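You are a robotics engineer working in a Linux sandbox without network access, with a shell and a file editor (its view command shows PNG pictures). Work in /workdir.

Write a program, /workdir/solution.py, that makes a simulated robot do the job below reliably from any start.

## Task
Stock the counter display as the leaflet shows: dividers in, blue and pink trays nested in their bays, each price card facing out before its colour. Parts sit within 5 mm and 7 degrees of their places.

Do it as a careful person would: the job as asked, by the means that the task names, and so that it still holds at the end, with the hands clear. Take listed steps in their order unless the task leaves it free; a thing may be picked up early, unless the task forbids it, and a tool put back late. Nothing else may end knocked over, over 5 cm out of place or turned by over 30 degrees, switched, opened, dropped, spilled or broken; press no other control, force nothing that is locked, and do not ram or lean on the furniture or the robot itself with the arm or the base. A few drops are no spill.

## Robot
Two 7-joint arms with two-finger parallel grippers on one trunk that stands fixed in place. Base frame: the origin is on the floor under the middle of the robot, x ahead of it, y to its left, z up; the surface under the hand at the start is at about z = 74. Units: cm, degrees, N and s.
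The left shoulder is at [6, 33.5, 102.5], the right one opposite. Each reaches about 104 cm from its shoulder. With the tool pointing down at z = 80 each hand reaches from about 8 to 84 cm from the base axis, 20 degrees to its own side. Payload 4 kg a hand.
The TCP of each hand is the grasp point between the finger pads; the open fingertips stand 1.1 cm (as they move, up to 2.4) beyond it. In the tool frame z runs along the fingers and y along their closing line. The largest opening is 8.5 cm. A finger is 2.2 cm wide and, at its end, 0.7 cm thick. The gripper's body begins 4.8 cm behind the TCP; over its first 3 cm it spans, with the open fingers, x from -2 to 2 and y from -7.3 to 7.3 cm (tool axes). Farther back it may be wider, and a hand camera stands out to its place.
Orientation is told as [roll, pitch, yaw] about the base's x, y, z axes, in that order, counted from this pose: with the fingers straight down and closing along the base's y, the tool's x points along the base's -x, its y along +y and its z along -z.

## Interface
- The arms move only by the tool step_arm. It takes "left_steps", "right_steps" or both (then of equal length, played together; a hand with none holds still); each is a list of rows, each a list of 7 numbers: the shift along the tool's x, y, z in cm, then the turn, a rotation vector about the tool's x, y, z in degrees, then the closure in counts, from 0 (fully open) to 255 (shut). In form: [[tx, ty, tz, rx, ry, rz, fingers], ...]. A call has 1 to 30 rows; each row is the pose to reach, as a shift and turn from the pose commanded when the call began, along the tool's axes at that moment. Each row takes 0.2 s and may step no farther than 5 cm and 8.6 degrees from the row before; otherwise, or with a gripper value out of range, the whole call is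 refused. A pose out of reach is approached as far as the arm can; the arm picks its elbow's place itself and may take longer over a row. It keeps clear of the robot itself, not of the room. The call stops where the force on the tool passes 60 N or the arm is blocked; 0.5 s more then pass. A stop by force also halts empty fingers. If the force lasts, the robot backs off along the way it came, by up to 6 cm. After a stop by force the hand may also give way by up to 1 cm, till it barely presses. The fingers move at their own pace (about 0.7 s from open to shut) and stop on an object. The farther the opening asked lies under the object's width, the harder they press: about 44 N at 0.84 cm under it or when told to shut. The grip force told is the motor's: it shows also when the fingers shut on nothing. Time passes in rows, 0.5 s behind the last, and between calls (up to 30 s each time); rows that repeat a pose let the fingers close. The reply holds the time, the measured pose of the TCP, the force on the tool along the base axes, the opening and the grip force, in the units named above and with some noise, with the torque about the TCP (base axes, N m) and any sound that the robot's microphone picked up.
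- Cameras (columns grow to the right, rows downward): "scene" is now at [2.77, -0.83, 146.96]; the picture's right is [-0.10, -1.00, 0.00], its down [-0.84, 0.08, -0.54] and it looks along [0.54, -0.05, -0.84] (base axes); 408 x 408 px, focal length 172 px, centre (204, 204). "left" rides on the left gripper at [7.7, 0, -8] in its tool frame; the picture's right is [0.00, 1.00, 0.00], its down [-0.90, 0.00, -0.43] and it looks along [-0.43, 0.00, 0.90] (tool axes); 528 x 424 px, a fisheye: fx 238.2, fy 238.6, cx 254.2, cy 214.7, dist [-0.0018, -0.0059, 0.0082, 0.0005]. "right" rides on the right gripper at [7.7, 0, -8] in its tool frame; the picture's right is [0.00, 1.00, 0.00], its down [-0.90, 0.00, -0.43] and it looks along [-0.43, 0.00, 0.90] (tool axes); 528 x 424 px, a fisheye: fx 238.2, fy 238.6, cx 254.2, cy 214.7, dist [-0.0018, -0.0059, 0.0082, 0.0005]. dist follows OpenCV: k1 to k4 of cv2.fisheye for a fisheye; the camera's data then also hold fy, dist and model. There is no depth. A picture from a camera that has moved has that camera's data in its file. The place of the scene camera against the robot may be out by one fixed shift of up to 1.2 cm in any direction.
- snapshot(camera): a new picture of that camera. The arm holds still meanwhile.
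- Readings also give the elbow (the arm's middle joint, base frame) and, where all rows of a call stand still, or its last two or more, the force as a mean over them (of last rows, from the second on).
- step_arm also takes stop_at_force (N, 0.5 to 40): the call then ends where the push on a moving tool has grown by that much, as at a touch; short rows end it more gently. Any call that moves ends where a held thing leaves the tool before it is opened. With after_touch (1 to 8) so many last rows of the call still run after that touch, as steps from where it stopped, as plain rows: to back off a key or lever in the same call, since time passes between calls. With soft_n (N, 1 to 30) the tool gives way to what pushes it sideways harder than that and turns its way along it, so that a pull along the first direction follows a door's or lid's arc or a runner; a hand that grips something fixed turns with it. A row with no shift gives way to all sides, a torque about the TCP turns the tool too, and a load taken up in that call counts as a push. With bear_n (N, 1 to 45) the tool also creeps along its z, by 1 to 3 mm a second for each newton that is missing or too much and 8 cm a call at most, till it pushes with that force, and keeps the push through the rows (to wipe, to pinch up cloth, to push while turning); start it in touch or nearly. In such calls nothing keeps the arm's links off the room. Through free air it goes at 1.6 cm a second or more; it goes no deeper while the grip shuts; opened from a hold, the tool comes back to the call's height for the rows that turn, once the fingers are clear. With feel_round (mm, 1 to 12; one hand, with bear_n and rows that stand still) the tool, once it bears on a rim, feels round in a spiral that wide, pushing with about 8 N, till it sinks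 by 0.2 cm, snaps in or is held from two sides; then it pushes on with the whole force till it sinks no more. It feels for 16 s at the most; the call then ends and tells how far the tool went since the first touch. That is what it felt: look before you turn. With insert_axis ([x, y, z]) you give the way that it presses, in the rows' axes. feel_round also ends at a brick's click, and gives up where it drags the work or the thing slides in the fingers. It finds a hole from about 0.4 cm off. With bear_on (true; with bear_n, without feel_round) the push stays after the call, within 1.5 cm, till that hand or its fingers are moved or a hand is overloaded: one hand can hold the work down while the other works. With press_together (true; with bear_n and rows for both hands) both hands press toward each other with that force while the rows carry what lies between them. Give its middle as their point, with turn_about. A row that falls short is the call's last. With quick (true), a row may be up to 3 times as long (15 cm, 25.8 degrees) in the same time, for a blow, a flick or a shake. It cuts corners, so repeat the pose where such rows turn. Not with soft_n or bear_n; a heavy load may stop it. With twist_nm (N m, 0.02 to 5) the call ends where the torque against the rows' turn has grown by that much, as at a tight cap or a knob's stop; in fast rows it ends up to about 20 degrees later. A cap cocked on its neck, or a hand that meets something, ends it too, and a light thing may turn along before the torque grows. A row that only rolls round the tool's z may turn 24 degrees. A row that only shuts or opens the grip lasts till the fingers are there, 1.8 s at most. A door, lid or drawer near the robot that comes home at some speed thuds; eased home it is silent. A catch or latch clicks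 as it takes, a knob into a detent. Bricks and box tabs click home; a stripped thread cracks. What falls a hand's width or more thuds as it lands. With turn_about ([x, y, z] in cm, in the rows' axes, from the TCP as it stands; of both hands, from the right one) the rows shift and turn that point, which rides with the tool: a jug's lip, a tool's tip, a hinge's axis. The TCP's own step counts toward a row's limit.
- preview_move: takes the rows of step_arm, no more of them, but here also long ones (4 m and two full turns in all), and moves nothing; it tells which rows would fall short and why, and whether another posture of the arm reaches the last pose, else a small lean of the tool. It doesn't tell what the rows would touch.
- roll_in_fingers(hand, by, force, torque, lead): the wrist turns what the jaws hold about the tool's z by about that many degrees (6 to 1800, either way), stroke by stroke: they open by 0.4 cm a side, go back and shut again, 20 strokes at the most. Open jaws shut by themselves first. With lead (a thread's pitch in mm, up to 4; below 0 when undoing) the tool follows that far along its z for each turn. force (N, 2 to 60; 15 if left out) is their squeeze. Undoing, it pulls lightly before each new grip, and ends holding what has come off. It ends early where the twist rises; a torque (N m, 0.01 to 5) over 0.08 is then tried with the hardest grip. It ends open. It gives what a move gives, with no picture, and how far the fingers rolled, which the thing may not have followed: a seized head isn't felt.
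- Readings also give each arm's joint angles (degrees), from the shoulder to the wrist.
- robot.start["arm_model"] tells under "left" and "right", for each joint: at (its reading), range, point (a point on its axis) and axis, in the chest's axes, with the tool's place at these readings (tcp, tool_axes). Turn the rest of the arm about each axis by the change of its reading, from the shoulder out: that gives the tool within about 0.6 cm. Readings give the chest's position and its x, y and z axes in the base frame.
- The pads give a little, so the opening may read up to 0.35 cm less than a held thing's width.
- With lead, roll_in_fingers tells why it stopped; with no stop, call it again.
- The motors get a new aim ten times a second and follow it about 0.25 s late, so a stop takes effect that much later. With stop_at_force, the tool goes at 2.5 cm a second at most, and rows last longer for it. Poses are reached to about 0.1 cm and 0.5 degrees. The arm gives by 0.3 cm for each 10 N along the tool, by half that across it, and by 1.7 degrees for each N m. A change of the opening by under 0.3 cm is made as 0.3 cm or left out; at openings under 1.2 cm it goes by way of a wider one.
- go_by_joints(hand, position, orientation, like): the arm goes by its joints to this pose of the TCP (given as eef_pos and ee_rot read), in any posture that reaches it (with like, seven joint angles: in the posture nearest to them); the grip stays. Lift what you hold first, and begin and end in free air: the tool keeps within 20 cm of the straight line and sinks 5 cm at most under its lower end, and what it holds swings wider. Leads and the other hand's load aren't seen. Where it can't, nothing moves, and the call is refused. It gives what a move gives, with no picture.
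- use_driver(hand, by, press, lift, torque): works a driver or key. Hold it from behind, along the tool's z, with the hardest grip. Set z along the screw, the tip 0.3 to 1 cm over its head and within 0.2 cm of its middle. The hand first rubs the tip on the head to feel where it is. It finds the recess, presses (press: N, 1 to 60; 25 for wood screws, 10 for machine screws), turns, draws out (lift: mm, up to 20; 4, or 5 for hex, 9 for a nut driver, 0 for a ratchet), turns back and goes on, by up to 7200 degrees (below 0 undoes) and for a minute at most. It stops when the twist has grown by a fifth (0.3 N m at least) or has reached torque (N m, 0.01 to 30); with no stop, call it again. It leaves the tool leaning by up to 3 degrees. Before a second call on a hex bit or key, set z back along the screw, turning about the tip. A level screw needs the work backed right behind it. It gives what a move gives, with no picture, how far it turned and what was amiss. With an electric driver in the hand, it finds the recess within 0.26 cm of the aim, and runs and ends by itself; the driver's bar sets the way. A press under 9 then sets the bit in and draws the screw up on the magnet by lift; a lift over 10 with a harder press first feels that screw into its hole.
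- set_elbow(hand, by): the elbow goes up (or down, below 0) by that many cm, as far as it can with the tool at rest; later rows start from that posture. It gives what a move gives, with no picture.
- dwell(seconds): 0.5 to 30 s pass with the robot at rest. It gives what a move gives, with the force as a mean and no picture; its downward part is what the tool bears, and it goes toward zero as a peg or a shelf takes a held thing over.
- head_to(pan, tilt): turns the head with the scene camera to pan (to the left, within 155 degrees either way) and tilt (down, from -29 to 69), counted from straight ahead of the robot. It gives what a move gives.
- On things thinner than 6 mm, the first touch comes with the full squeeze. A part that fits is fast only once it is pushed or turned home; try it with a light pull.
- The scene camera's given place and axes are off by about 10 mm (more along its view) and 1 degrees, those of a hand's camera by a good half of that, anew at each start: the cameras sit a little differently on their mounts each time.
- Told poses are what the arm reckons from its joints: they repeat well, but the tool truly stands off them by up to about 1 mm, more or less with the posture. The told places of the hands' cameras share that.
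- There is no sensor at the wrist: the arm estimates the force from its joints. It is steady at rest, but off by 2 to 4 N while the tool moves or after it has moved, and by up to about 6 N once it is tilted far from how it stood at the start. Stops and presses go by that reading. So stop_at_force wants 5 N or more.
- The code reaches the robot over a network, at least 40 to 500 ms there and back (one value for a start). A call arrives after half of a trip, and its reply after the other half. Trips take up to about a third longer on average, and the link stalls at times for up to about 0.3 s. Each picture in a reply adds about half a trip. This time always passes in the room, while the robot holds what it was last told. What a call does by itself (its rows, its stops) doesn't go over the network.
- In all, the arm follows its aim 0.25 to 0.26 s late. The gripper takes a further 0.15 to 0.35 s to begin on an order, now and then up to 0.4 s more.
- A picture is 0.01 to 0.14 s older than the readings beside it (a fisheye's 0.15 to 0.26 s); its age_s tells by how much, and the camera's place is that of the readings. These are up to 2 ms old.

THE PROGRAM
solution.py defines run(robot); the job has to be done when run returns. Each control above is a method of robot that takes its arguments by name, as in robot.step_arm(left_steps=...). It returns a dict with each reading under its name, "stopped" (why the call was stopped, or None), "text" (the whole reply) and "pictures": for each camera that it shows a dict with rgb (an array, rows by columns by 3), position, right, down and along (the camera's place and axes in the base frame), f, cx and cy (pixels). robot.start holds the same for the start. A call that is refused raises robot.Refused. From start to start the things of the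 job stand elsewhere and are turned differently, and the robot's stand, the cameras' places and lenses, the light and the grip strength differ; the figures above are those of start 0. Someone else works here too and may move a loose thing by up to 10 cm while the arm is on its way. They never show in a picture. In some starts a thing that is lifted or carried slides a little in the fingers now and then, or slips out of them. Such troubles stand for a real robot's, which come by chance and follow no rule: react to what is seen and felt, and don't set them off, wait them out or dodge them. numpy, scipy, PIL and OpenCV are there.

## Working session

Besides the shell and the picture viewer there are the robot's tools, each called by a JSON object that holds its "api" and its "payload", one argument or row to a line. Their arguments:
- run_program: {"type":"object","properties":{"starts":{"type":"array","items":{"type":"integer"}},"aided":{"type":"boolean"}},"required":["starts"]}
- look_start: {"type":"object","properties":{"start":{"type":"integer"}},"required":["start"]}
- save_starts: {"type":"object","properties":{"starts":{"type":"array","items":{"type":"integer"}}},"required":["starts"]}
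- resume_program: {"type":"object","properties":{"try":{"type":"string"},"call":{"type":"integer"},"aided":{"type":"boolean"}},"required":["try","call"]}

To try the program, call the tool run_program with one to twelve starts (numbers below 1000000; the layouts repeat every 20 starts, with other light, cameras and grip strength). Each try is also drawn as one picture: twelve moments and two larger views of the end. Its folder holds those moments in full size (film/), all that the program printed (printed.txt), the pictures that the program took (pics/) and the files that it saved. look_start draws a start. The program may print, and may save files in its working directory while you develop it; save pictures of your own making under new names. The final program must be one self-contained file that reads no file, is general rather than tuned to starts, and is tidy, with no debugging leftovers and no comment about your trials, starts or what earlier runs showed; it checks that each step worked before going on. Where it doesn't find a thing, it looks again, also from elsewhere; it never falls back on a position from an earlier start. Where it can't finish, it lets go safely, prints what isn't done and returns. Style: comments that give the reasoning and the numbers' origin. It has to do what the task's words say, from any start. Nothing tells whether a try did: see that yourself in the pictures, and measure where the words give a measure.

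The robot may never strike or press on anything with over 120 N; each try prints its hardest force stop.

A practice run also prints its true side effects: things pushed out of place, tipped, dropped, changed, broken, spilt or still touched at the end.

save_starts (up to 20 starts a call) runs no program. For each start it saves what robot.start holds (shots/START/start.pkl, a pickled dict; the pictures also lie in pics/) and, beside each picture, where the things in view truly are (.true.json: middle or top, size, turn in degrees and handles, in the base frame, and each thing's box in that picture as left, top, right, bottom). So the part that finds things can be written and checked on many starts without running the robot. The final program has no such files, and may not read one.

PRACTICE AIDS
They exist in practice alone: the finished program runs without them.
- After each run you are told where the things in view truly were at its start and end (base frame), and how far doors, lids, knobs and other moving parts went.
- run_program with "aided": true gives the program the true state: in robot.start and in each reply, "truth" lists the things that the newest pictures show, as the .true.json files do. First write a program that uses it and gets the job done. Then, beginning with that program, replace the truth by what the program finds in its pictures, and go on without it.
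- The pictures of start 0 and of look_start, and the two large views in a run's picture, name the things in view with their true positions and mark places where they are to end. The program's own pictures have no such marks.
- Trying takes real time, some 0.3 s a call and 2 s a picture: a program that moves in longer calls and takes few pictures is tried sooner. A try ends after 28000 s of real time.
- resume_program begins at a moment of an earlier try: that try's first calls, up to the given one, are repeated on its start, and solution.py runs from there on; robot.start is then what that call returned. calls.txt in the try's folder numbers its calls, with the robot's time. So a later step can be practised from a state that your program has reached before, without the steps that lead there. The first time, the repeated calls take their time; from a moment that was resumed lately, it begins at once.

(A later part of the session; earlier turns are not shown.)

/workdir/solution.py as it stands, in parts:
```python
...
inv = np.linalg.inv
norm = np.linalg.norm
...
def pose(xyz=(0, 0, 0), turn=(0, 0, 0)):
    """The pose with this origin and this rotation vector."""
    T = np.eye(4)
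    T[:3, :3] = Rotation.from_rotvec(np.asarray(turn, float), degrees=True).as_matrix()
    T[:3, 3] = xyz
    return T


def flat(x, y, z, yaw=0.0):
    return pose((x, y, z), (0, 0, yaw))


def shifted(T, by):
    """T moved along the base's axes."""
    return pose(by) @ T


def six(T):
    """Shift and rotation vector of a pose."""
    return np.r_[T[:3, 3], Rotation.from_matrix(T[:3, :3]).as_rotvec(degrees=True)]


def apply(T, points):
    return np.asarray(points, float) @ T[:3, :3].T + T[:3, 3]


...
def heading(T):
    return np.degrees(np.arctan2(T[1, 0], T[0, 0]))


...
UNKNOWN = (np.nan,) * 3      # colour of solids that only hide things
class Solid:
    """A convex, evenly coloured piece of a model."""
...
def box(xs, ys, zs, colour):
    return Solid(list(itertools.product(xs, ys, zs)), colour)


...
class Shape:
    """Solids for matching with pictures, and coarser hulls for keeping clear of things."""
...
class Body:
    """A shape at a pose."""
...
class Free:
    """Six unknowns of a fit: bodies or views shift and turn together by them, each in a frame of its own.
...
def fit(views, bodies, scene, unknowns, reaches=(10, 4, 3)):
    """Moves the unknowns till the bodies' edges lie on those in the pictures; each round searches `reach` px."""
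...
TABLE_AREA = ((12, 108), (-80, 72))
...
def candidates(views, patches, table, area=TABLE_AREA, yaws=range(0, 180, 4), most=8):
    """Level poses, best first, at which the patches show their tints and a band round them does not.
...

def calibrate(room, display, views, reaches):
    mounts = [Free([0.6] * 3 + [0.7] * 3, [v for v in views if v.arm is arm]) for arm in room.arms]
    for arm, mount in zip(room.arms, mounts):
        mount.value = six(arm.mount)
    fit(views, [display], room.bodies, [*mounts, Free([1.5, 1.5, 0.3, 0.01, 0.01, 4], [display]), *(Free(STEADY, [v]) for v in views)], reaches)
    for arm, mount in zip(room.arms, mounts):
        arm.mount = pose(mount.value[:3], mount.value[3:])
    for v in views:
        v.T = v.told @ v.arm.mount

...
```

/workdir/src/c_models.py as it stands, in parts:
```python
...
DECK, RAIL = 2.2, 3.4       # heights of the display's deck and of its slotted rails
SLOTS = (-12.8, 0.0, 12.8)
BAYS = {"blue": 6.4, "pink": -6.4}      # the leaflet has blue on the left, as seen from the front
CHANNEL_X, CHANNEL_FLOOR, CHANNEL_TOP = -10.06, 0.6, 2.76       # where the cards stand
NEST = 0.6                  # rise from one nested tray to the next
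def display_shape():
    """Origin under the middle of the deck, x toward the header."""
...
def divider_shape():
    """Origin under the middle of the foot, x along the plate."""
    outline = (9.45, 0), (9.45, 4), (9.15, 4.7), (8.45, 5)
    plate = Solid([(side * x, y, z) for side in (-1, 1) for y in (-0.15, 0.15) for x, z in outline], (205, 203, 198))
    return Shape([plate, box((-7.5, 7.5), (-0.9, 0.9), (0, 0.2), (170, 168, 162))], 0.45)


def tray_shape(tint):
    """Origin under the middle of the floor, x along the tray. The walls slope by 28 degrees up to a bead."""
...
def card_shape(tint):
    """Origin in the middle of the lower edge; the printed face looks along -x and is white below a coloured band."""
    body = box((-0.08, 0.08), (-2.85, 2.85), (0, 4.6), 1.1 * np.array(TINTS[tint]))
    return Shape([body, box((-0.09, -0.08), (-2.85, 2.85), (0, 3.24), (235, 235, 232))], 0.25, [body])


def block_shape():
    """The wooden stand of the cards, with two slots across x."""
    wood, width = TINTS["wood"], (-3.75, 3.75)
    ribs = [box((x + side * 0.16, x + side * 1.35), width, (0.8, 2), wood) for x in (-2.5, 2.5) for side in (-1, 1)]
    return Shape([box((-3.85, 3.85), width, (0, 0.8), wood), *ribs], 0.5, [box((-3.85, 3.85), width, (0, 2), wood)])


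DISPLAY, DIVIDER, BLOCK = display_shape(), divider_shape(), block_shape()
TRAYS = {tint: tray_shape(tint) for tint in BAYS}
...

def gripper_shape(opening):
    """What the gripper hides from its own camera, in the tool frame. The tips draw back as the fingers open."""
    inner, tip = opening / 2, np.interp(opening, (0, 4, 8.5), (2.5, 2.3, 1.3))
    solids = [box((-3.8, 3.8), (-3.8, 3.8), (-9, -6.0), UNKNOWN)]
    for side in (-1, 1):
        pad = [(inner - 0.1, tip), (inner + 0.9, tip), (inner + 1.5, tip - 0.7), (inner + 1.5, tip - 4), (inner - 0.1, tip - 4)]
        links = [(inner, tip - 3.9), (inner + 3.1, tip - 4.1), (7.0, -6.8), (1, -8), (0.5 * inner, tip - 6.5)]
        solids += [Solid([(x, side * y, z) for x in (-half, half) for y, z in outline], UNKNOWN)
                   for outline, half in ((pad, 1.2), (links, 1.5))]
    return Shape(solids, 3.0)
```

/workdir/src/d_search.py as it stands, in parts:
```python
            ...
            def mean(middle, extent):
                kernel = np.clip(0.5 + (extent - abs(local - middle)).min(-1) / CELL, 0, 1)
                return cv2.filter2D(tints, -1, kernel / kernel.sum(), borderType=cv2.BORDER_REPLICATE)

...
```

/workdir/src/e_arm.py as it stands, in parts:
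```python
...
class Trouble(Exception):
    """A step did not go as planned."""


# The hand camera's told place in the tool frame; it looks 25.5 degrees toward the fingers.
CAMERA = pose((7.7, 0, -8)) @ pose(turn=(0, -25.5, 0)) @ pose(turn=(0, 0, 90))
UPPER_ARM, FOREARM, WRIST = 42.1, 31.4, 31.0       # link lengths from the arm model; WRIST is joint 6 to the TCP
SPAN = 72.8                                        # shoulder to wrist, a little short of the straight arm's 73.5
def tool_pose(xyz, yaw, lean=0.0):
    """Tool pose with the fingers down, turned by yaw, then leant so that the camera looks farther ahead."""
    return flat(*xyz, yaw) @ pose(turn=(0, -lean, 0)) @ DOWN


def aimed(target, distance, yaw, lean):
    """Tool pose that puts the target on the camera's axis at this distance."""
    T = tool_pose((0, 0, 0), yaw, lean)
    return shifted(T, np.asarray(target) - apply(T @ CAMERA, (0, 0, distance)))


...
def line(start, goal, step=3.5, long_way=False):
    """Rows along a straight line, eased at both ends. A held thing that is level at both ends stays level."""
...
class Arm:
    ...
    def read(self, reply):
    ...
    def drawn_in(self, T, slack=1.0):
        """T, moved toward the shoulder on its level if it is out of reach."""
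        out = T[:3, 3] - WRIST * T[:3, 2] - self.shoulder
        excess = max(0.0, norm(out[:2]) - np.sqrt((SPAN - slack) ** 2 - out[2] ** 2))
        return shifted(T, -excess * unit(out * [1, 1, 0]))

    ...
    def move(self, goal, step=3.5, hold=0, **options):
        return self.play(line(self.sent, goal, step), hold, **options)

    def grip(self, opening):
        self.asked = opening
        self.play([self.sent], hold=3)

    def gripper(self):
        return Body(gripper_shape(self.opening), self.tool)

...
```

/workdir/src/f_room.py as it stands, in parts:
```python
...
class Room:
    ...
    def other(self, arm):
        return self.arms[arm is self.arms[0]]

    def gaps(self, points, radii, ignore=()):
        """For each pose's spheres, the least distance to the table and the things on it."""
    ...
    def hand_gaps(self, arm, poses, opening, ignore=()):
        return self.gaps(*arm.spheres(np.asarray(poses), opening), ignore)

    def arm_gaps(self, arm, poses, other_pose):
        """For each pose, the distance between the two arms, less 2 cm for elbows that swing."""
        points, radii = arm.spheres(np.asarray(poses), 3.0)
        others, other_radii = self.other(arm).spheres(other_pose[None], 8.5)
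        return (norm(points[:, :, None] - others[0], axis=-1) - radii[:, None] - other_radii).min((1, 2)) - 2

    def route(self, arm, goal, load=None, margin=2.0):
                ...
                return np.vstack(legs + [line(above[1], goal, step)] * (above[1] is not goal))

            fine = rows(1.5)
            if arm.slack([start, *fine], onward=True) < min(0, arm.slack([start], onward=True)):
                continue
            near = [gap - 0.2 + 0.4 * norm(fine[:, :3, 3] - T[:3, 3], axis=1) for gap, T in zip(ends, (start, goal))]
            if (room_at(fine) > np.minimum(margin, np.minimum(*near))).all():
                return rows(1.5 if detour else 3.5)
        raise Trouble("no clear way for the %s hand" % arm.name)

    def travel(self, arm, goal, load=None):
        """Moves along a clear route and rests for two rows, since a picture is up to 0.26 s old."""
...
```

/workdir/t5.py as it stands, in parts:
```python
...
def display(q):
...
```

View /workdir/v/a.png

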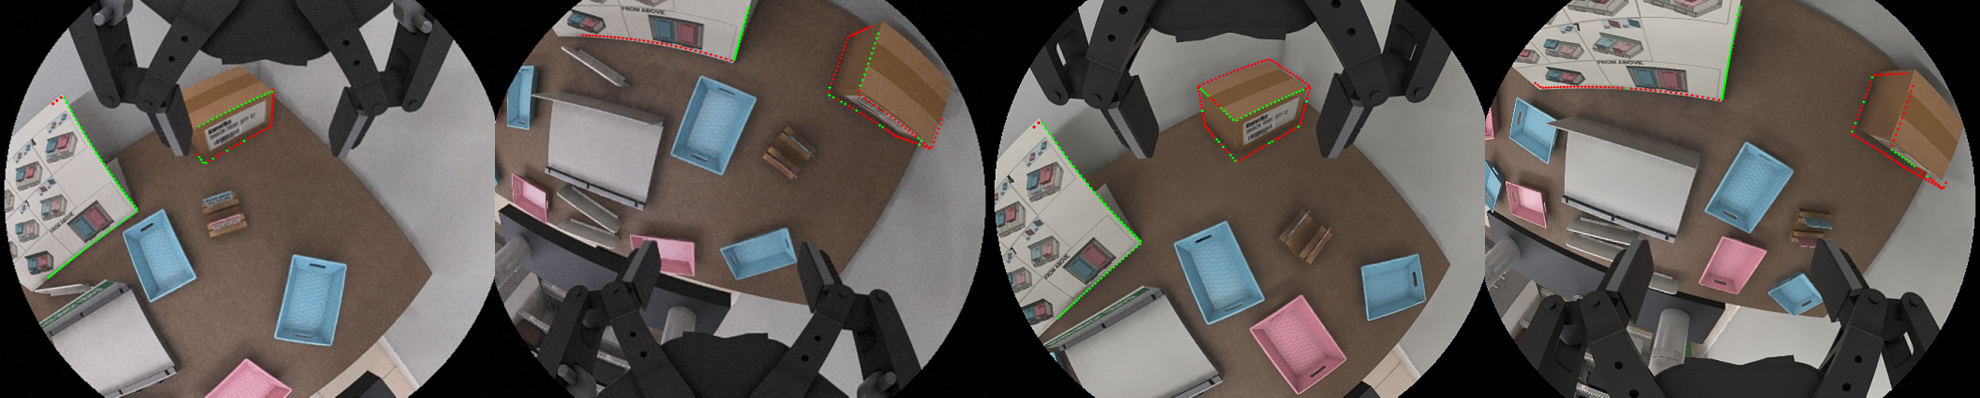

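```bash
cd /workdir; python3 - <<'EOF'
s=open('src/c_models.py').read()
a=s.index('DISPLAY, DIVIDER, BLOCK =');b=s.index('def gripper_shape')
s=s[:a]+'''DISPLAY, BLOCK = display_shape(), block_shape()
LEAFLET = Shape([Solid([(x + d, y, z) for d in (0, 0.3) for y in (-21, 21) for x, z in ((-4, 0), (9.7, 26.4))],
                       (190, 186, 175))], 1.0)      # an A3 board that leans back by 28 degrees
CARTON = Shape([box((-7.5, 7.5), (-15, 9.5), (0, 13), UNKNOWN)], 3.0)       # oversize: it is only placed by its colour


'''+s[b:]
open('src/c_models.py','w').write(s)
EOF
cat > src/g_parts.py <<'EOF'


# ---------------------------------------------------------------- the three kinds of parts

class Kind:
    """What a kind of part looks like and how it is handled.

    patches     what the search by colour looks for
    stands      height of its origin over the table as it waits
    play        how far it may stand from where it was last seen (3 x cm, 3 x degrees, in its own axes)
    opening     of the fingers, to come down over it and to let go
    mouth       how far over its seat it enters what guides it
    drop        how far it may slide home by itself, where the fingers have no room to take it all the way
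    """


class Divider(Kind):
    name, opening, mouth, drop, stands = "divider", 1.8, RAIL - DECK, 0.0, 0.0
    turns, yaws, play = (0, 180), range(0, 180, 3), (0.8, 0.4, 0.04, 0.2, 0.1, 2)

    def __init__(self):
        self.shape, self.patches = divider_shape(), [("grey", 4.7, 9, 0.3), ("grey", 0.2, 7.5, 0.9)]

    def grasps(self):
        """(cost, the part's shift as the fingers shut, tool pose in its frame): by its faces, 3 cm deep."""
        return [(abs(shift) / 3 + abs(lean) / 15, np.eye(4), flat(0, 0, 0, side) @ tool_pose((shift, 0, 4.4), 0, lean))
                for side in (0, 180) for shift in (0, -3, 3, -6, 6) for lean in (0, -15, 15, -30, 30)]


class Tray(Kind):
    opening, mouth, drop, stands = 2.0, 5.0, 2.0, 0.0
    turns, yaws, play = (0, 180), range(0, 180, 4), (0.6, 0.6, 0.04, 0.2, 0.2, 3)

    def __init__(self, tint):
        self.name, self.shape, self.patches = tint + " tray", tray_shape(tint), [(tint, 3.6, 7.7, 5.2)]

    def grasps(self):
        """By the middle of a short wall, along its slope, 1.6 cm deep. The bays leave no room beside the long walls."""
        wall = pose((-7.65, 0, 3.55), (0, -28, 0))
        return [(abs(lean) / 12, np.eye(4), flat(0, 0, 0, end) @ wall @ tool_pose((0, 0, 0.8), side, lean))
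                for end in (0, 180) for side in (-90, 90) for lean in (0, -10, 10, -20, 20, -32, 32)]


class Card(Kind):
    opening, mouth, drop, stands = 1.5, RAIL - CHANNEL_FLOOR, 1.4, 0.8
    turns, yaws, play = (0,), range(0, 180, 6), (0.4, 0.5, 0.05, 0.3, 3, 3)

    def __init__(self, tint):
        self.name, self.shape, self.patches = tint + " card", card_shape(tint), [(tint, 5.0, 0.25, 2.8)]

    def grasps(self):
        """By its faces, 1.4 cm deep. Its slot lets it tip by some 8 degrees, which helps at the end of the reach."""
        return [(abs(lean) / 15 + abs(tip) / 2, pose((0, 0, 0.6), (0, tip, 0)) @ pose((0, 0, -0.6)),
                 tool_pose((0, 0, 5.6), side, lean))
                for side in (-90, 90) for lean in (0, -15, 15, -30, 30) for tip in (0, -4, 4, -7, 7, -10, 10, -13, 13)]


class Part(Body):
    def __init__(self, kind, T):
        super().__init__(kind.shape, T, kind.name)
        self.kind, self.place = kind, None


class Place:
    """Where a part belongs, in the display's frame."""

    def __init__(self, kind, seat):
        self.kind, self.seat = kind, seat


def leaflet_steps():
    """The places in the leaflet's order: three dividers, blue and pink trays by turns (four and three), two cards."""
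    divider, trays = Divider(), {tint: Tray(tint) for tint in BAYS}
    return [*(Place(divider, flat(0, y, DECK)) for y in SLOTS),
            *(Place(trays[tint], flat(0, BAYS[tint], DECK + k // 2 * NEST))
              for k, tint in zip(range(7), itertools.cycle(BAYS))),
            *(Place(Card(tint), flat(CHANNEL_X, y, CHANNEL_FLOOR)) for tint, y in BAYS.items())]
EOF
cat > src/h_survey.py <<'EOF'


# ---------------------------------------------------------------- looking at the table

STEADY = [0.04] * 3 + [0.05] * 3        # scatter of a hand camera's pose from one posture to the next
OVERVIEWS = [((30, 16, 90), (55, 42, 35), (62, 30, 160), (32, 45, 180)),        # x, y and yaw for the left hand
             ((45, 10, 200), (68, 18, 120), (45, 55, 90), (28, 32, 40))]
HIGH = 108.0                            # the hands pass over everything here; the leaflet's top is at 100.5


def steady(views):
    return [Free(STEADY, [view]) for view in views]


class Survey(Room):
    """Finds the things and keeps track of them."""

    def __init__(self, robot):
        super().__init__(robot)
        self.places = leaflet_steps()
        self.display = None

    def parts(self, kind=None):
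        return [body for body in self.bodies if isinstance(body, Part) and kind in (None, body.kind)]

    def missing(self, kind):
        return sum(place.kind is kind for place in self.places) - len(self.parts(kind))

    def look(self, arm):
        view = arm.look()
        view.hiding = [each.gripper() for each in self.arms]
        return view

    def look_from(self, arm, poses):
        """Pictures from those of the poses that the arm has a clear way to."""
        views = []
        for T in poses:
            try:
                self.travel(arm, arm.drawn_in(T, 2))
                views.append(self.look(arm))
            except NoWay:
                continue
        return views

    def rest(self, arm):
        self.travel(arm, tool_pose((32, 45 * arm.side, HIGH), 120 * arm.side))

    def overview(self, stops):
        views = []
        for arm in self.arms:
            arm.asked = 8.5
            views += self.look_from(arm, [tool_pose((x, y * arm.side, HIGH), yaw * arm.side) for x, y, yaw in stops])
        return views

    def close_ups(self, point, distance=30, turns=(-75, 75, 180)):
        """Pictures of a spot from three sides, by the nearer hand."""
        arm = min(self.arms, key=lambda each: norm(point - each.shoulder))
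        self.rest(self.other(arm))
        arm.asked = 8.5
        outward = np.degrees(np.arctan2(*(point - arm.shoulder)[1::-1]))
        return self.look_from(arm, [aimed(point, distance, outward + turn, 0) for turn in turns])

    def calibrate(self, views, reaches):
        """Finds the display's pose and the true mounts of both hand cameras (up to 1.5 cm off) in one fit."""
        mounts = [Free([0.6] * 3 + [0.7] * 3, [view for view in views if view.arm is arm]) for arm in self.arms]
        for arm, mount in zip(self.arms, mounts):
            mount.value = six(arm.mount)
        stand = Free((1.5, 1.5, 0.1, 0.01, 0.01, 4), [self.display])
        stand.value[2] = self.display.T[2, 3] - self.table
        fit(views, [self.display], [], [*mounts, stand, *steady(views)], reaches)
        for arm, mount in zip(self.arms, mounts):
            arm.mount = pose(mount.value[:3], mount.value[3:])
        for view in views:
            view.T = view.told @ view.arm.mount
        return agreement(views, self.display, [])[0] > 0.55

    def find_display(self):
        """Finds the display from above, then pictures it from all sides for the calibration. Returns all views."""
        views = []
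        for stops in OVERVIEWS:
            views += self.overview(stops)
            for _, T in candidates(views, [("grey", DECK, 9.8, 14.5)], self.table, range(-88, 89, 4))[:1]:
                self.display = Body(DISPLAY, T, "display")
                if self.calibrate(views, (12, 6, 3)):
                    self.bodies = [self.display]
            if self.bodies:
                break
        else:
            raise Trouble("the display was not found")
        # Turning about the fingers shows the camera's offset across them, a leaning view the offset along them.
        x, y, z = self.display.T[:3, 3]
        for arm in self.arms:
            views += self.look_from(arm, [aimed((x - 3, y, z + 3), 34, 270 * arm.side, 33),
                                          *(tool_pose((x - 2, y, z + 18), yaw * arm.side) for yaw in (290, 200, 110, 20))])
            self.rest(arm)
        if not self.calibrate(views, (8, 4, 3)):
            raise Trouble("the cameras could not be calibrated")
        self.table = self.display.T[2, 3]
        return views

    def find_fixtures(self, views):
        """The leaflet and the carton stand behind the display; they only have to be kept clear of."""
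        behind, yaws = ((self.display.T[0, 3] + 12, TABLE_AREA[0][1]), TABLE_AREA[1]), range(-20, 21, 2)
        for _, T in candidates(views, [("any", 0.3, 4, 21)], self.table, yaws, behind, ((0, 1), (0, -1), (-1, 0)))[:1]:
            leaflet = Body(LEAFLET, T, "leaflet")
            fit(views, [leaflet], self.bodies, [Free((1, 1, 0.01, 0.01, 0.01, 3), [leaflet])], (8, 4))
            self.bodies.append(leaflet)
        top = [("any", 0.3, 7, 9.5), ("wood", 11, 7, 9.5)]
        for _, T in candidates(views, top, self.table, yaws[::2], behind, ((0, 1), (-1, 0)))[:1]:
            self.bodies.append(Body(CARTON, T, "carton"))

    def refit(self, body, views, play, reaches=(8, 4, 3)):
        """Fits one body to the views. Returns the share of its edges that they confirm."""
        fit(views, [body], self.bodies, [Free(play, [body]), *steady(views)], reaches)
        for view in views:
            view.T = view.told @ view.arm.mount
        return agreement(views, body, self.bodies)[0]

    def vacant(self, point):
        return self.gaps(np.array([[point]]), 0)[0] > 0

    def find(self, kind, views, area=TABLE_AREA):
        """Adds the parts of this kind that the views show and that are not known yet."""
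        for _, T in candidates(views, kind.patches, self.table, kind.yaws, area)[:8]:
            T = shifted(T, (0, 0, kind.stands))
            if self.missing(kind) and self.vacant(apply(T, (0, 0, 3))):
                near = sorted(views, key=lambda view: norm(view.T[:3, 3] - T[:3, 3]))[:8]
                guesses = [Part(kind, T @ flat(0, 0, 0, turn)) for turn in (0, 180) if turn not in kind.turns[1:]]
                shares = [self.refit(guess, near, kind.play) for guess in guesses]
                if max(shares) > 0.45:
                    self.bodies.append(guesses[int(np.argmax(shares))])

    def find_cards(self, views):
        """The cards are too small to be found from high up, so their wooden block is sought and pictured closely."""
        kinds = [place.kind for place in self.places if isinstance(place.kind, Card) and self.missing(place.kind)]
        spots = [T for _, T in candidates(views, [("wood", 2, 3.8, 3.8)], self.table, range(-45, 45, 6))]
        self.bodies = [body for body in self.bodies if body.shape is not BLOCK]
        for T in [T for T in spots if self.vacant(apply(T, (0, 0, 1)))][:3]:
            close = self.close_ups(apply(T, (0, 0, 3)), 25)
            blocks = [Body(BLOCK, T @ flat(0, 0, 0, turn), "block") for turn in (0, 90)]
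            shares = [self.refit(block, close, (1, 1, 0.03, 0.05, 0.05, 6), (12, 6, 3)) for block in blocks]
            if max(shares) > 0.2:
                self.bodies.append(blocks[int(np.argmax(shares))])
                for kind in kinds:
                    self.find(kind, close, [(c - 8, c + 8) for c in T[:2, 3]])
                return

    def find_all(self, views):
        """Looks for every part that is not known, and again from other places if some are still missing."""
        kinds = list(dict.fromkeys(place.kind for place in self.places))
        for stops in (None, *OVERVIEWS[::-1]):
            if stops and any(self.missing(kind) for kind in kinds):
                views = self.overview(stops)
            for kind in kinds[:-2]:
                if self.missing(kind):
                    self.find(kind, views)
            if any(self.missing(kind) for kind in kinds[-2:]):
                self.find_cards(views)
EOF
python3 - <<'EOF'
s=open('/workdir/src/e_arm.py').read()
s=s.replace('''    """A step did not go as planned."""
''','''    """A step did not go as planned."""


class NoWay(Trouble):
    """No path to a pose is both clear and within reach; nothing has moved."""
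''')
open('/workdir/src/e_arm.py','w').write(s)
s=open('/workdir/src/f_room.py').read()
s=s.replace('raise Trouble("no clear way','raise NoWay("no clear way')
open('/workdir/src/f_room.py','w').write(s)
EOF
cat > src/i_job.py <<'EOF'


# ---------------------------------------------------------------- the job

SLIDE = (0.8, 0.05, 0.8, 1.5, 6, 0.7)       # how a pinched part may lie off its grasp, in tool axes
CARRY = 7.0                                 # a carried part passes this far over the table: 2 cm over any loose thing


def raised(T, height):
    return shifted(T, (0, 0, height))


class Job(Survey):

    def seat(self, place, part):
        """The part's pose in its place, the way round that is nearest to how it stands."""
        seats = [self.display.T @ place.seat @ flat(0, 0, 0, turn) for turn in place.kind.turns]
        return max(seats, key=lambda T: T[:3, 0] @ part.T[:3, 0])

    def release_height(self, arm, part, tool):
        """How far over `tool` the open fingers have to stay to keep 2 mm from the things round the part's seat."""
        heights = np.arange(0, part.kind.drop + 0.05, 0.1)
        clear = self.hand_gaps(arm, [raised(tool, h) for h in heights], part.kind.opening, [part]) > 0.2
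        return heights[clear.argmax()] if clear.any() else None

    def choose(self, place, tried):
        """The part, arm and grasp with the most room and reach to spare, both where it waits and at the place."""
        kind, options = place.kind, []
        for part, arm in itertools.product(self.parts(kind), self.arms):
            if part.place:
                continue
            for number, (cost, give, grasp) in enumerate(kind.grasps()):
                at = part.T @ give @ grasp
                picking = [at, at @ pose((0, 0, -7)), part.T @ give @ pose((0, 0, CARRY)) @ grasp]
                for turn in kind.turns:
                    goal = self.display.T @ place.seat @ flat(0, 0, 0, turn) @ grasp
                    slack = min(arm.slack(picking), arm.slack([goal, raised(goal, CARRY)]))
                    if slack > 0 and goal[:3, 2] @ self.display.T[:3, 0] > -0.1:    # not leaning in from the header
                        spent = cost + 3 / (slack + 1) + norm(at[:3, 3] - arm.shoulder) / 25
                        options.append((spent + 2 * tried.count((part, arm, number)), part, arm, number, picking, goal))
        best = None
        for cost, part, arm, number, picking, goal in sorted(options, key=lambda option: option[0]):
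            if best and cost > best[0]:
                break
            gap = self.hand_gaps(arm, [*line(picking[0], picking[1], 2), picking[0]], kind.opening, [part]).min()
            if gap > 0.15 and self.release_height(arm, part, goal) is not None:
                cost += 2 / (gap + 0.3)
                if not best or cost < best[0]:
                    best = (cost, part, arm, number, goal)
        if not best:
            raise Trouble("no %s can be taken" % kind.name)
        return best[1:]

    def watch(self, helper, place, goal):
        """Posts the free hand beside the place: the holding hand's camera sees a divider or card only edge-on."""
        target = apply(self.display.T @ place.seat, (0, 0, 4))
        helper.asked = 8.5
        for distance, turn, lean in itertools.product((30, 36), (50, 70) if isinstance(place.kind, Card) else (85, 65), (33, 20)):
            T = helper.drawn_in(aimed(target, distance, heading(self.display.T) - turn * helper.side, lean), 2)
            if helper.slack([T]) > 0 and self.arm_gaps(self.other(helper), [goal, raised(goal, CARRY)], T).min() > 2.5:
                try:
                    return self.travel(helper, T)
                except NoWay:
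                    continue
        raise NoWay("no post for the %s hand to watch from" % helper.name)

    def holds(self, arm):
        """The fingers read 0.17 cm on a card, 0.26 on a divider, 0.4 on a tray's rim and 0 on nothing."""
        return arm.asked == 0 and 0.07 < arm.opening < 0.8

    def pick(self, arm, part, number):
        """Looks at the part from just above, takes it and lifts it."""
        kind = part.kind
        _, give, grasp = kind.grasps()[number]
        arm.asked = kind.opening + 2.5 * abs(give[0, 2]) * 2
        self.travel(arm, part.T @ give @ grasp @ pose((0, 0, -7)))
        before = part.T
        if self.refit(part, [self.look(arm)], kind.play) < 0.45:
            self.bodies.remove(part)
            raise Trouble("the %s is not where it was" % part.name)
        at = part.T @ give @ grasp
        arm.move(at @ pose((0, 0, -4)))
        if not arm.move(at, 0.8, hold=1, stop_at_force=7):
            raise Trouble("the fingers met something over the " + part.name)
        arm.grip(0)
        if not self.holds(arm):
            raise Trouble("the fingers missed the " + part.name)
        self.held = arm, part
        part.T = arm.tool @ inv(grasp)
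        self.shift_part(arm, part, part.T @ pose((0, 0, CARRY - (part.T[2, 3] - self.table))), 2.0)

    def shift_part(self, arm, part, goal, step=1.0, **options):
        """Moves the held part straight to a pose. False if the arm was stopped."""
        grasp = inv(part.T) @ arm.tool
        done = arm.move(goal @ grasp, step, hold=2, **options)
        part.T = arm.tool @ inv(grasp)
        if not self.holds(arm):
            raise Trouble("the %s slipped out of the fingers" % part.name)
        return done

    def measure_held(self, arm, part, helper):
        """Fits the held part and the display to the same pictures, so that the arm's own errors drop out."""
        views = [self.look(each) for each in (arm, helper) if each]
        fixed = [self.display, *(each for each in self.parts() if each.place)]
        frames = [self.display.T] * len(fixed)
        unknowns = [Free(SLIDE, [part], [arm.tool]), Free((0.1, 0.1, 0.05, 0.02, 0.02, 0.15), fixed, frames),
                    *(Free([0.1] * 6, [view]) for view in views[1:])]
        fit(views, [part, self.display], self.bodies, unknowns, (14, 7, 4, 3))
        if agreement(views, part, self.bodies)[0] < 0.35:
            raise Trouble("the %s is not seen in the fingers" % part.name)

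    def insert(self, arm, part, place, goal, helper):
        """Brings the held part over its place, lines it up by sight and lowers it with a guard on the force."""
        kind = part.kind
        self.travel(arm, raised(goal, max(kind.mouth + 2, CARRY - place.seat[2, 3])), part)
        for height in (kind.mouth + 2, kind.mouth + 0.8, kind.mouth + 0.8, kind.mouth + 0.8, kind.mouth + 0.8):
            self.shift_part(arm, part, raised(self.seat(place, part), height))
            self.measure_held(arm, part, helper)
            off = six(inv(raised(self.seat(place, part), height)) @ part.T)
            if norm(off[:3]) > 0.35 or norm(off[3:]) > 3 or (height > kind.mouth + 1 and helper):
                continue
            seat = self.seat(place, part)
            short = self.release_height(arm, part, seat @ inv(part.T) @ arm.tool)
            if short is None:
                break
            self.shift_part(arm, part, raised(seat, kind.mouth + 0.4))
            self.shift_part(arm, part, raised(seat, short or -0.15), 0.35, stop_at_force=6)
            if part.T[2, 3] - seat[2, 3] < short + 0.4:
                return
        raise Trouble("the %s does not go into its place" % part.name)

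    def let_go(self, arm, part):
        arm.grip(part.kind.opening)
        self.held = None
        arm.move(arm.sent @ pose((0, 0, -7)), 2.0, hold=2)

    def miss(self, part, place):
        """How far the part is from its place: cm at its middle, and degrees."""
        off = inv(self.seat(place, part)) @ part.T
        middle = part.shape.outline.mean(0)
        return norm(apply(off, middle) - middle), norm(six(off)[3:])

    def fill(self, place, tried):
        part, arm, number, goal = self.choose(place, tried)
        tried.append((part, arm, number))
        helper = None if isinstance(place.kind, Tray) else self.other(arm)
        if self.arm_gaps(arm, [part.T @ place.kind.grasps()[number][2], goal], self.other(arm).tool).min() < 8 or not helper:
            self.rest(self.other(arm))
        self.pick(arm, part, number)
        if helper:
            self.watch(helper, place, goal)
        self.insert(arm, part, place, goal, helper)
        self.let_go(arm, part)
        part.T = self.seat(place, part)
        share = self.refit(part, [self.look(each) for each in (arm, helper) if each], (0.4, 0.4, 0.3, 3, 3, 3))
        shift, turn = self.miss(part, place)
        if share < 0.4 or shift > 0.45 or turn > 6:
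            raise Trouble("the %s does not sit right" % part.name)
        part.place = place
EOF
cat > src/z_run.py <<'EOF'


def run(robot):
    job = Job(robot)
    views = job.find_display()
    job.find_fixtures(views)
    job.find_all(views)
    for place in job.places:
        job.fill(place, [])
    for arm in job.arms:
        job.rest(arm)
EOF
cat > tail_dev.py <<'EOF'


# ---- development logging
import functools, time as _time, pickle as _pickle
np.set_printoptions(precision=2, suppress=True, linewidth=200)
_log = open("log.txt", "w"); _state = dict(calls=0, t=0, depth=0, truth=[])
def log(*a): print("%3d %5.0f " % (_state["calls"], _state["t"]) + "  " * _state["depth"], *a, file=_log, flush=True)
def _fmt(x):
    if isinstance(x, Body): return "%s%s" % (x.name, six(x.T))
    if isinstance(x, Arm): return x.name
    if isinstance(x, Place): return "place%s" % x.seat[:3, 3]
    if isinstance(x, Kind): return x.name
    if isinstance(x, np.ndarray): return str(six(x)[:3]) if x.shape == (4, 4) else str(x)
    if isinstance(x, (list, tuple)): return "[%d]" % len(x) if len(x) > 5 or any(isinstance(v, View) for v in x) else "(" + ", ".join(map(_fmt, x)) + ")"
    if isinstance(x, float): return "%.2f" % x
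    return str(x)
def _wrap(cls, name, after=None, before=False):
    f = getattr(cls, name)
    @functools.wraps(f)
    def g(self, *a, **k):
        if before: log(name, *map(_fmt, a))
        _state["depth"] += 1
        try: r = f(self, *a, **k)
        except Exception as e:
            _state["depth"] -= 1; log(name, "RAISED", repr(e)); raise
        _state["depth"] -= 1
        if after: after(self, r, *a, **k)
        return r
    setattr(cls, name, g)
class _Robot:
    def __init__(s, r): s._r = r; s.start = r.start; s.Refused = r.Refused
    def __getattr__(s, n):
        f = getattr(s._r, n)
        def g(**k):
            r = f(**k); _state["calls"] += 1; _state["t"] = r.get("time", _state["t"])
            if r.get("truth"): _state["truth"] = r["truth"]
            odd = [l for l in r["text"].split("\n") if any(w in l for w in ("sound", "heard", "thud", "reach", "short"))]
            if r["stopped"] or odd: log("!!", r["stopped"], odd)
            return r
        return g
def _true(body):
    c = apply(body.T, (body.shape.outline.min(0) + body.shape.outline.max(0)) / 2)
    T = [t for t in _state["truth"] if body.name.split()[-1] in t["name"]]
    if not T: return ""
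    t = min(T, key=lambda t: norm(c - t["centre"])); return "true-est %s yaw %s tilt %s" % (np.array(t["centre"]) - c, t["yaw"], t["tilt"])
_wrap(Survey, "refit", lambda s, r, b, v, *a: log("refit", _fmt(b), len(v), "share %.2f" % r, _true(b)))
_wrap(Survey, "calibrate", lambda s, r, *a: (log("calibrate", r, _fmt(s.display), [six(x.mount) for x in s.arms]), _pickle.dump((s.display.T, {x.name: x.mount for x in s.arms}), open("cal.pkl", "wb"))))
_wrap(Job, "choose", lambda s, r, *a: log("choose", _fmt(r)))
_wrap(Job, "fill", lambda s, r, p, *a: log("filled", [s.miss(b, p) for b in s.parts() if b.place is p]), before=True)
_wrap(Job, "shift_part", lambda s, r, arm, part, goal, *a, **k: log("shift", r, "off", six(inv(goal) @ part.T), "z %.2f" % (part.T[2, 3] - s.table), "F", arm.force, "open", arm.opening, "j", arm.joints[3:]))
_mh = Job.measure_held
def _measure(s, arm, part, helper, *a):
    T0, D0 = part.T, s.display.T
    try: return _mh(s, arm, part, helper, *a)
    finally: log("held: slide", six(inv(arm.tool) @ part.T @ inv(T0) @ arm.tool), "display", six(inv(D0) @ s.display.T)[[0, 1, 2, 5]], "share %.2f" % _state["share"][0], _state["share"][1], _true(part))
Job.measure_held = _measure
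_ag = agreement
def agreement(*a):
    _state["share"] = _ag(*a); return _state["share"]
_run = run
def run(robot):
    t = _time.process_time()
    try: _run(_Robot(robot))
    finally: log("cpu", _time.process_time() - t)
EOF
cat > build.sh <<'EOF'
#!/bin/bash
# usage: build.sh [dev]  -> solution.py (dev appends the logging tail)
cd /workdir; cat src/[a-z]_*.py ${1:+tail_dev.py} > solution.py; python3 -m py_compile solution.py
EOF
./build.sh dev; git add -A >/dev/null; git commit -qm "first job"
```

```text
bash: git: command not found
bash: git: command not found
```

{"api": "run_program", "payload": {
  "starts": [1],
  "aided": true
}}

```text
start 1: the program crashed; ended at 425 s after 176 calls; force stops 0; side effects: snack blue2 is still touched; snack blue1 is still touched; picture: runs/009_start1/film.png
truly, at the start (base frame, cm): shelf divider middle [35.7, 8.4, 76.5], turned 71.0 degrees; shelf divider middle [34.9, -18.3, 76.5], turned -88.0 degrees; shelf divider middle [43.2, -18.8, 76.5], turned 101.0 degrees; snack tray middle [73.6, 13.0, 75.9], turned -83.0 degrees; snack tray middle [38.3, -54.7, 75.9], turned 177.0 degrees; snack tray middle [49.5, 31.2, 75.9], turned 104.0 degrees; snack tray middle [63.9, -34.7, 75.9], turned -92.0 degrees; snack tray middle [50.0, 15.4, 75.9], turned -82.0 degrees; snack tray middle [45.7, -37.5, 75.9], turned -78.0 degrees; snack tray middle [76.6, 30.0, 75.9], turned 60.0 degrees; price card middle [65.2, -48.4, 77.1], turned -68.0 degrees; price card middle [60.6, -50.2, 77.1], turned -68.0 degrees; counter display middle [57.7, -12.0, 79.0], turned -90.0 degrees; ticket block middle [62.9, -49.3, 75.0], turned -68.0 degrees; leaflet middle [87.8, -16.2, 87.3], turned -88.0 degrees
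truly, at the end (base frame, cm): shelf divider middle [58.0, 0.8, 78.7], turned 0.0 degrees; shelf divider middle [58.0, -12.0, 78.7], turned 180.0 degrees; shelf divider middle [58.1, -24.8, 78.7], turned -180.0 degrees; snack tray middle [73.6, 13.0, 75.9], turned -83.0 degrees; snack tray middle [57.8, -5.7, 78.2], turned 90.0 degrees; snack tray middle [58.0, -5.6, 79.7], turned -91.0 degrees; snack tray middle [63.9, -34.7, 75.9], turned -92.0 degrees; snack tray middle [58.1, -18.3, 78.1], turned -91.0 degrees; snack tray middle [45.7, -37.5, 75.9], turned -78.0 degrees; snack tray middle [76.6, 30.0, 75.9], turned 60.0 degrees; price card middle [65.2, -48.4, 77.1], turned -68.0 degrees; price card middle [60.6, -50.2, 77.1], turned -68.0 degrees; counter display middle [57.7, -12.0, 79.0], turned -90.0 degrees; leaflet middle [87.8, -16.2, 87.3], turned -88.0 degrees
Traceback (most recent call last):
  File "solution.py", line 1128, in run
    try: _run(_Robot(robot))
         ~~~~^^^^^^^^^^^^^^^
  File "solution.py", line 1063, in run
    job.fill(place, [])
    ~~~~~~~~^^^^^^^^^^^
  File "solution.py", line 1088, in g
    try: r = f(self, *a, **k)
             ~^^^^^^^^^^^^^^^
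  File "solution.py", line 1047, in fill
    self.insert(arm, part, place, goal, helper)
    ~~~~~~~~~~~^^^^^^^^^^^^^^^^^^^^^^^^^^^^^^^^
  File "solution.py", line 1025, in insert
    raise Trouble("the %s does not go into its place" % part.name)
<run_path>.Trouble: the blue tray does not go into its place
```

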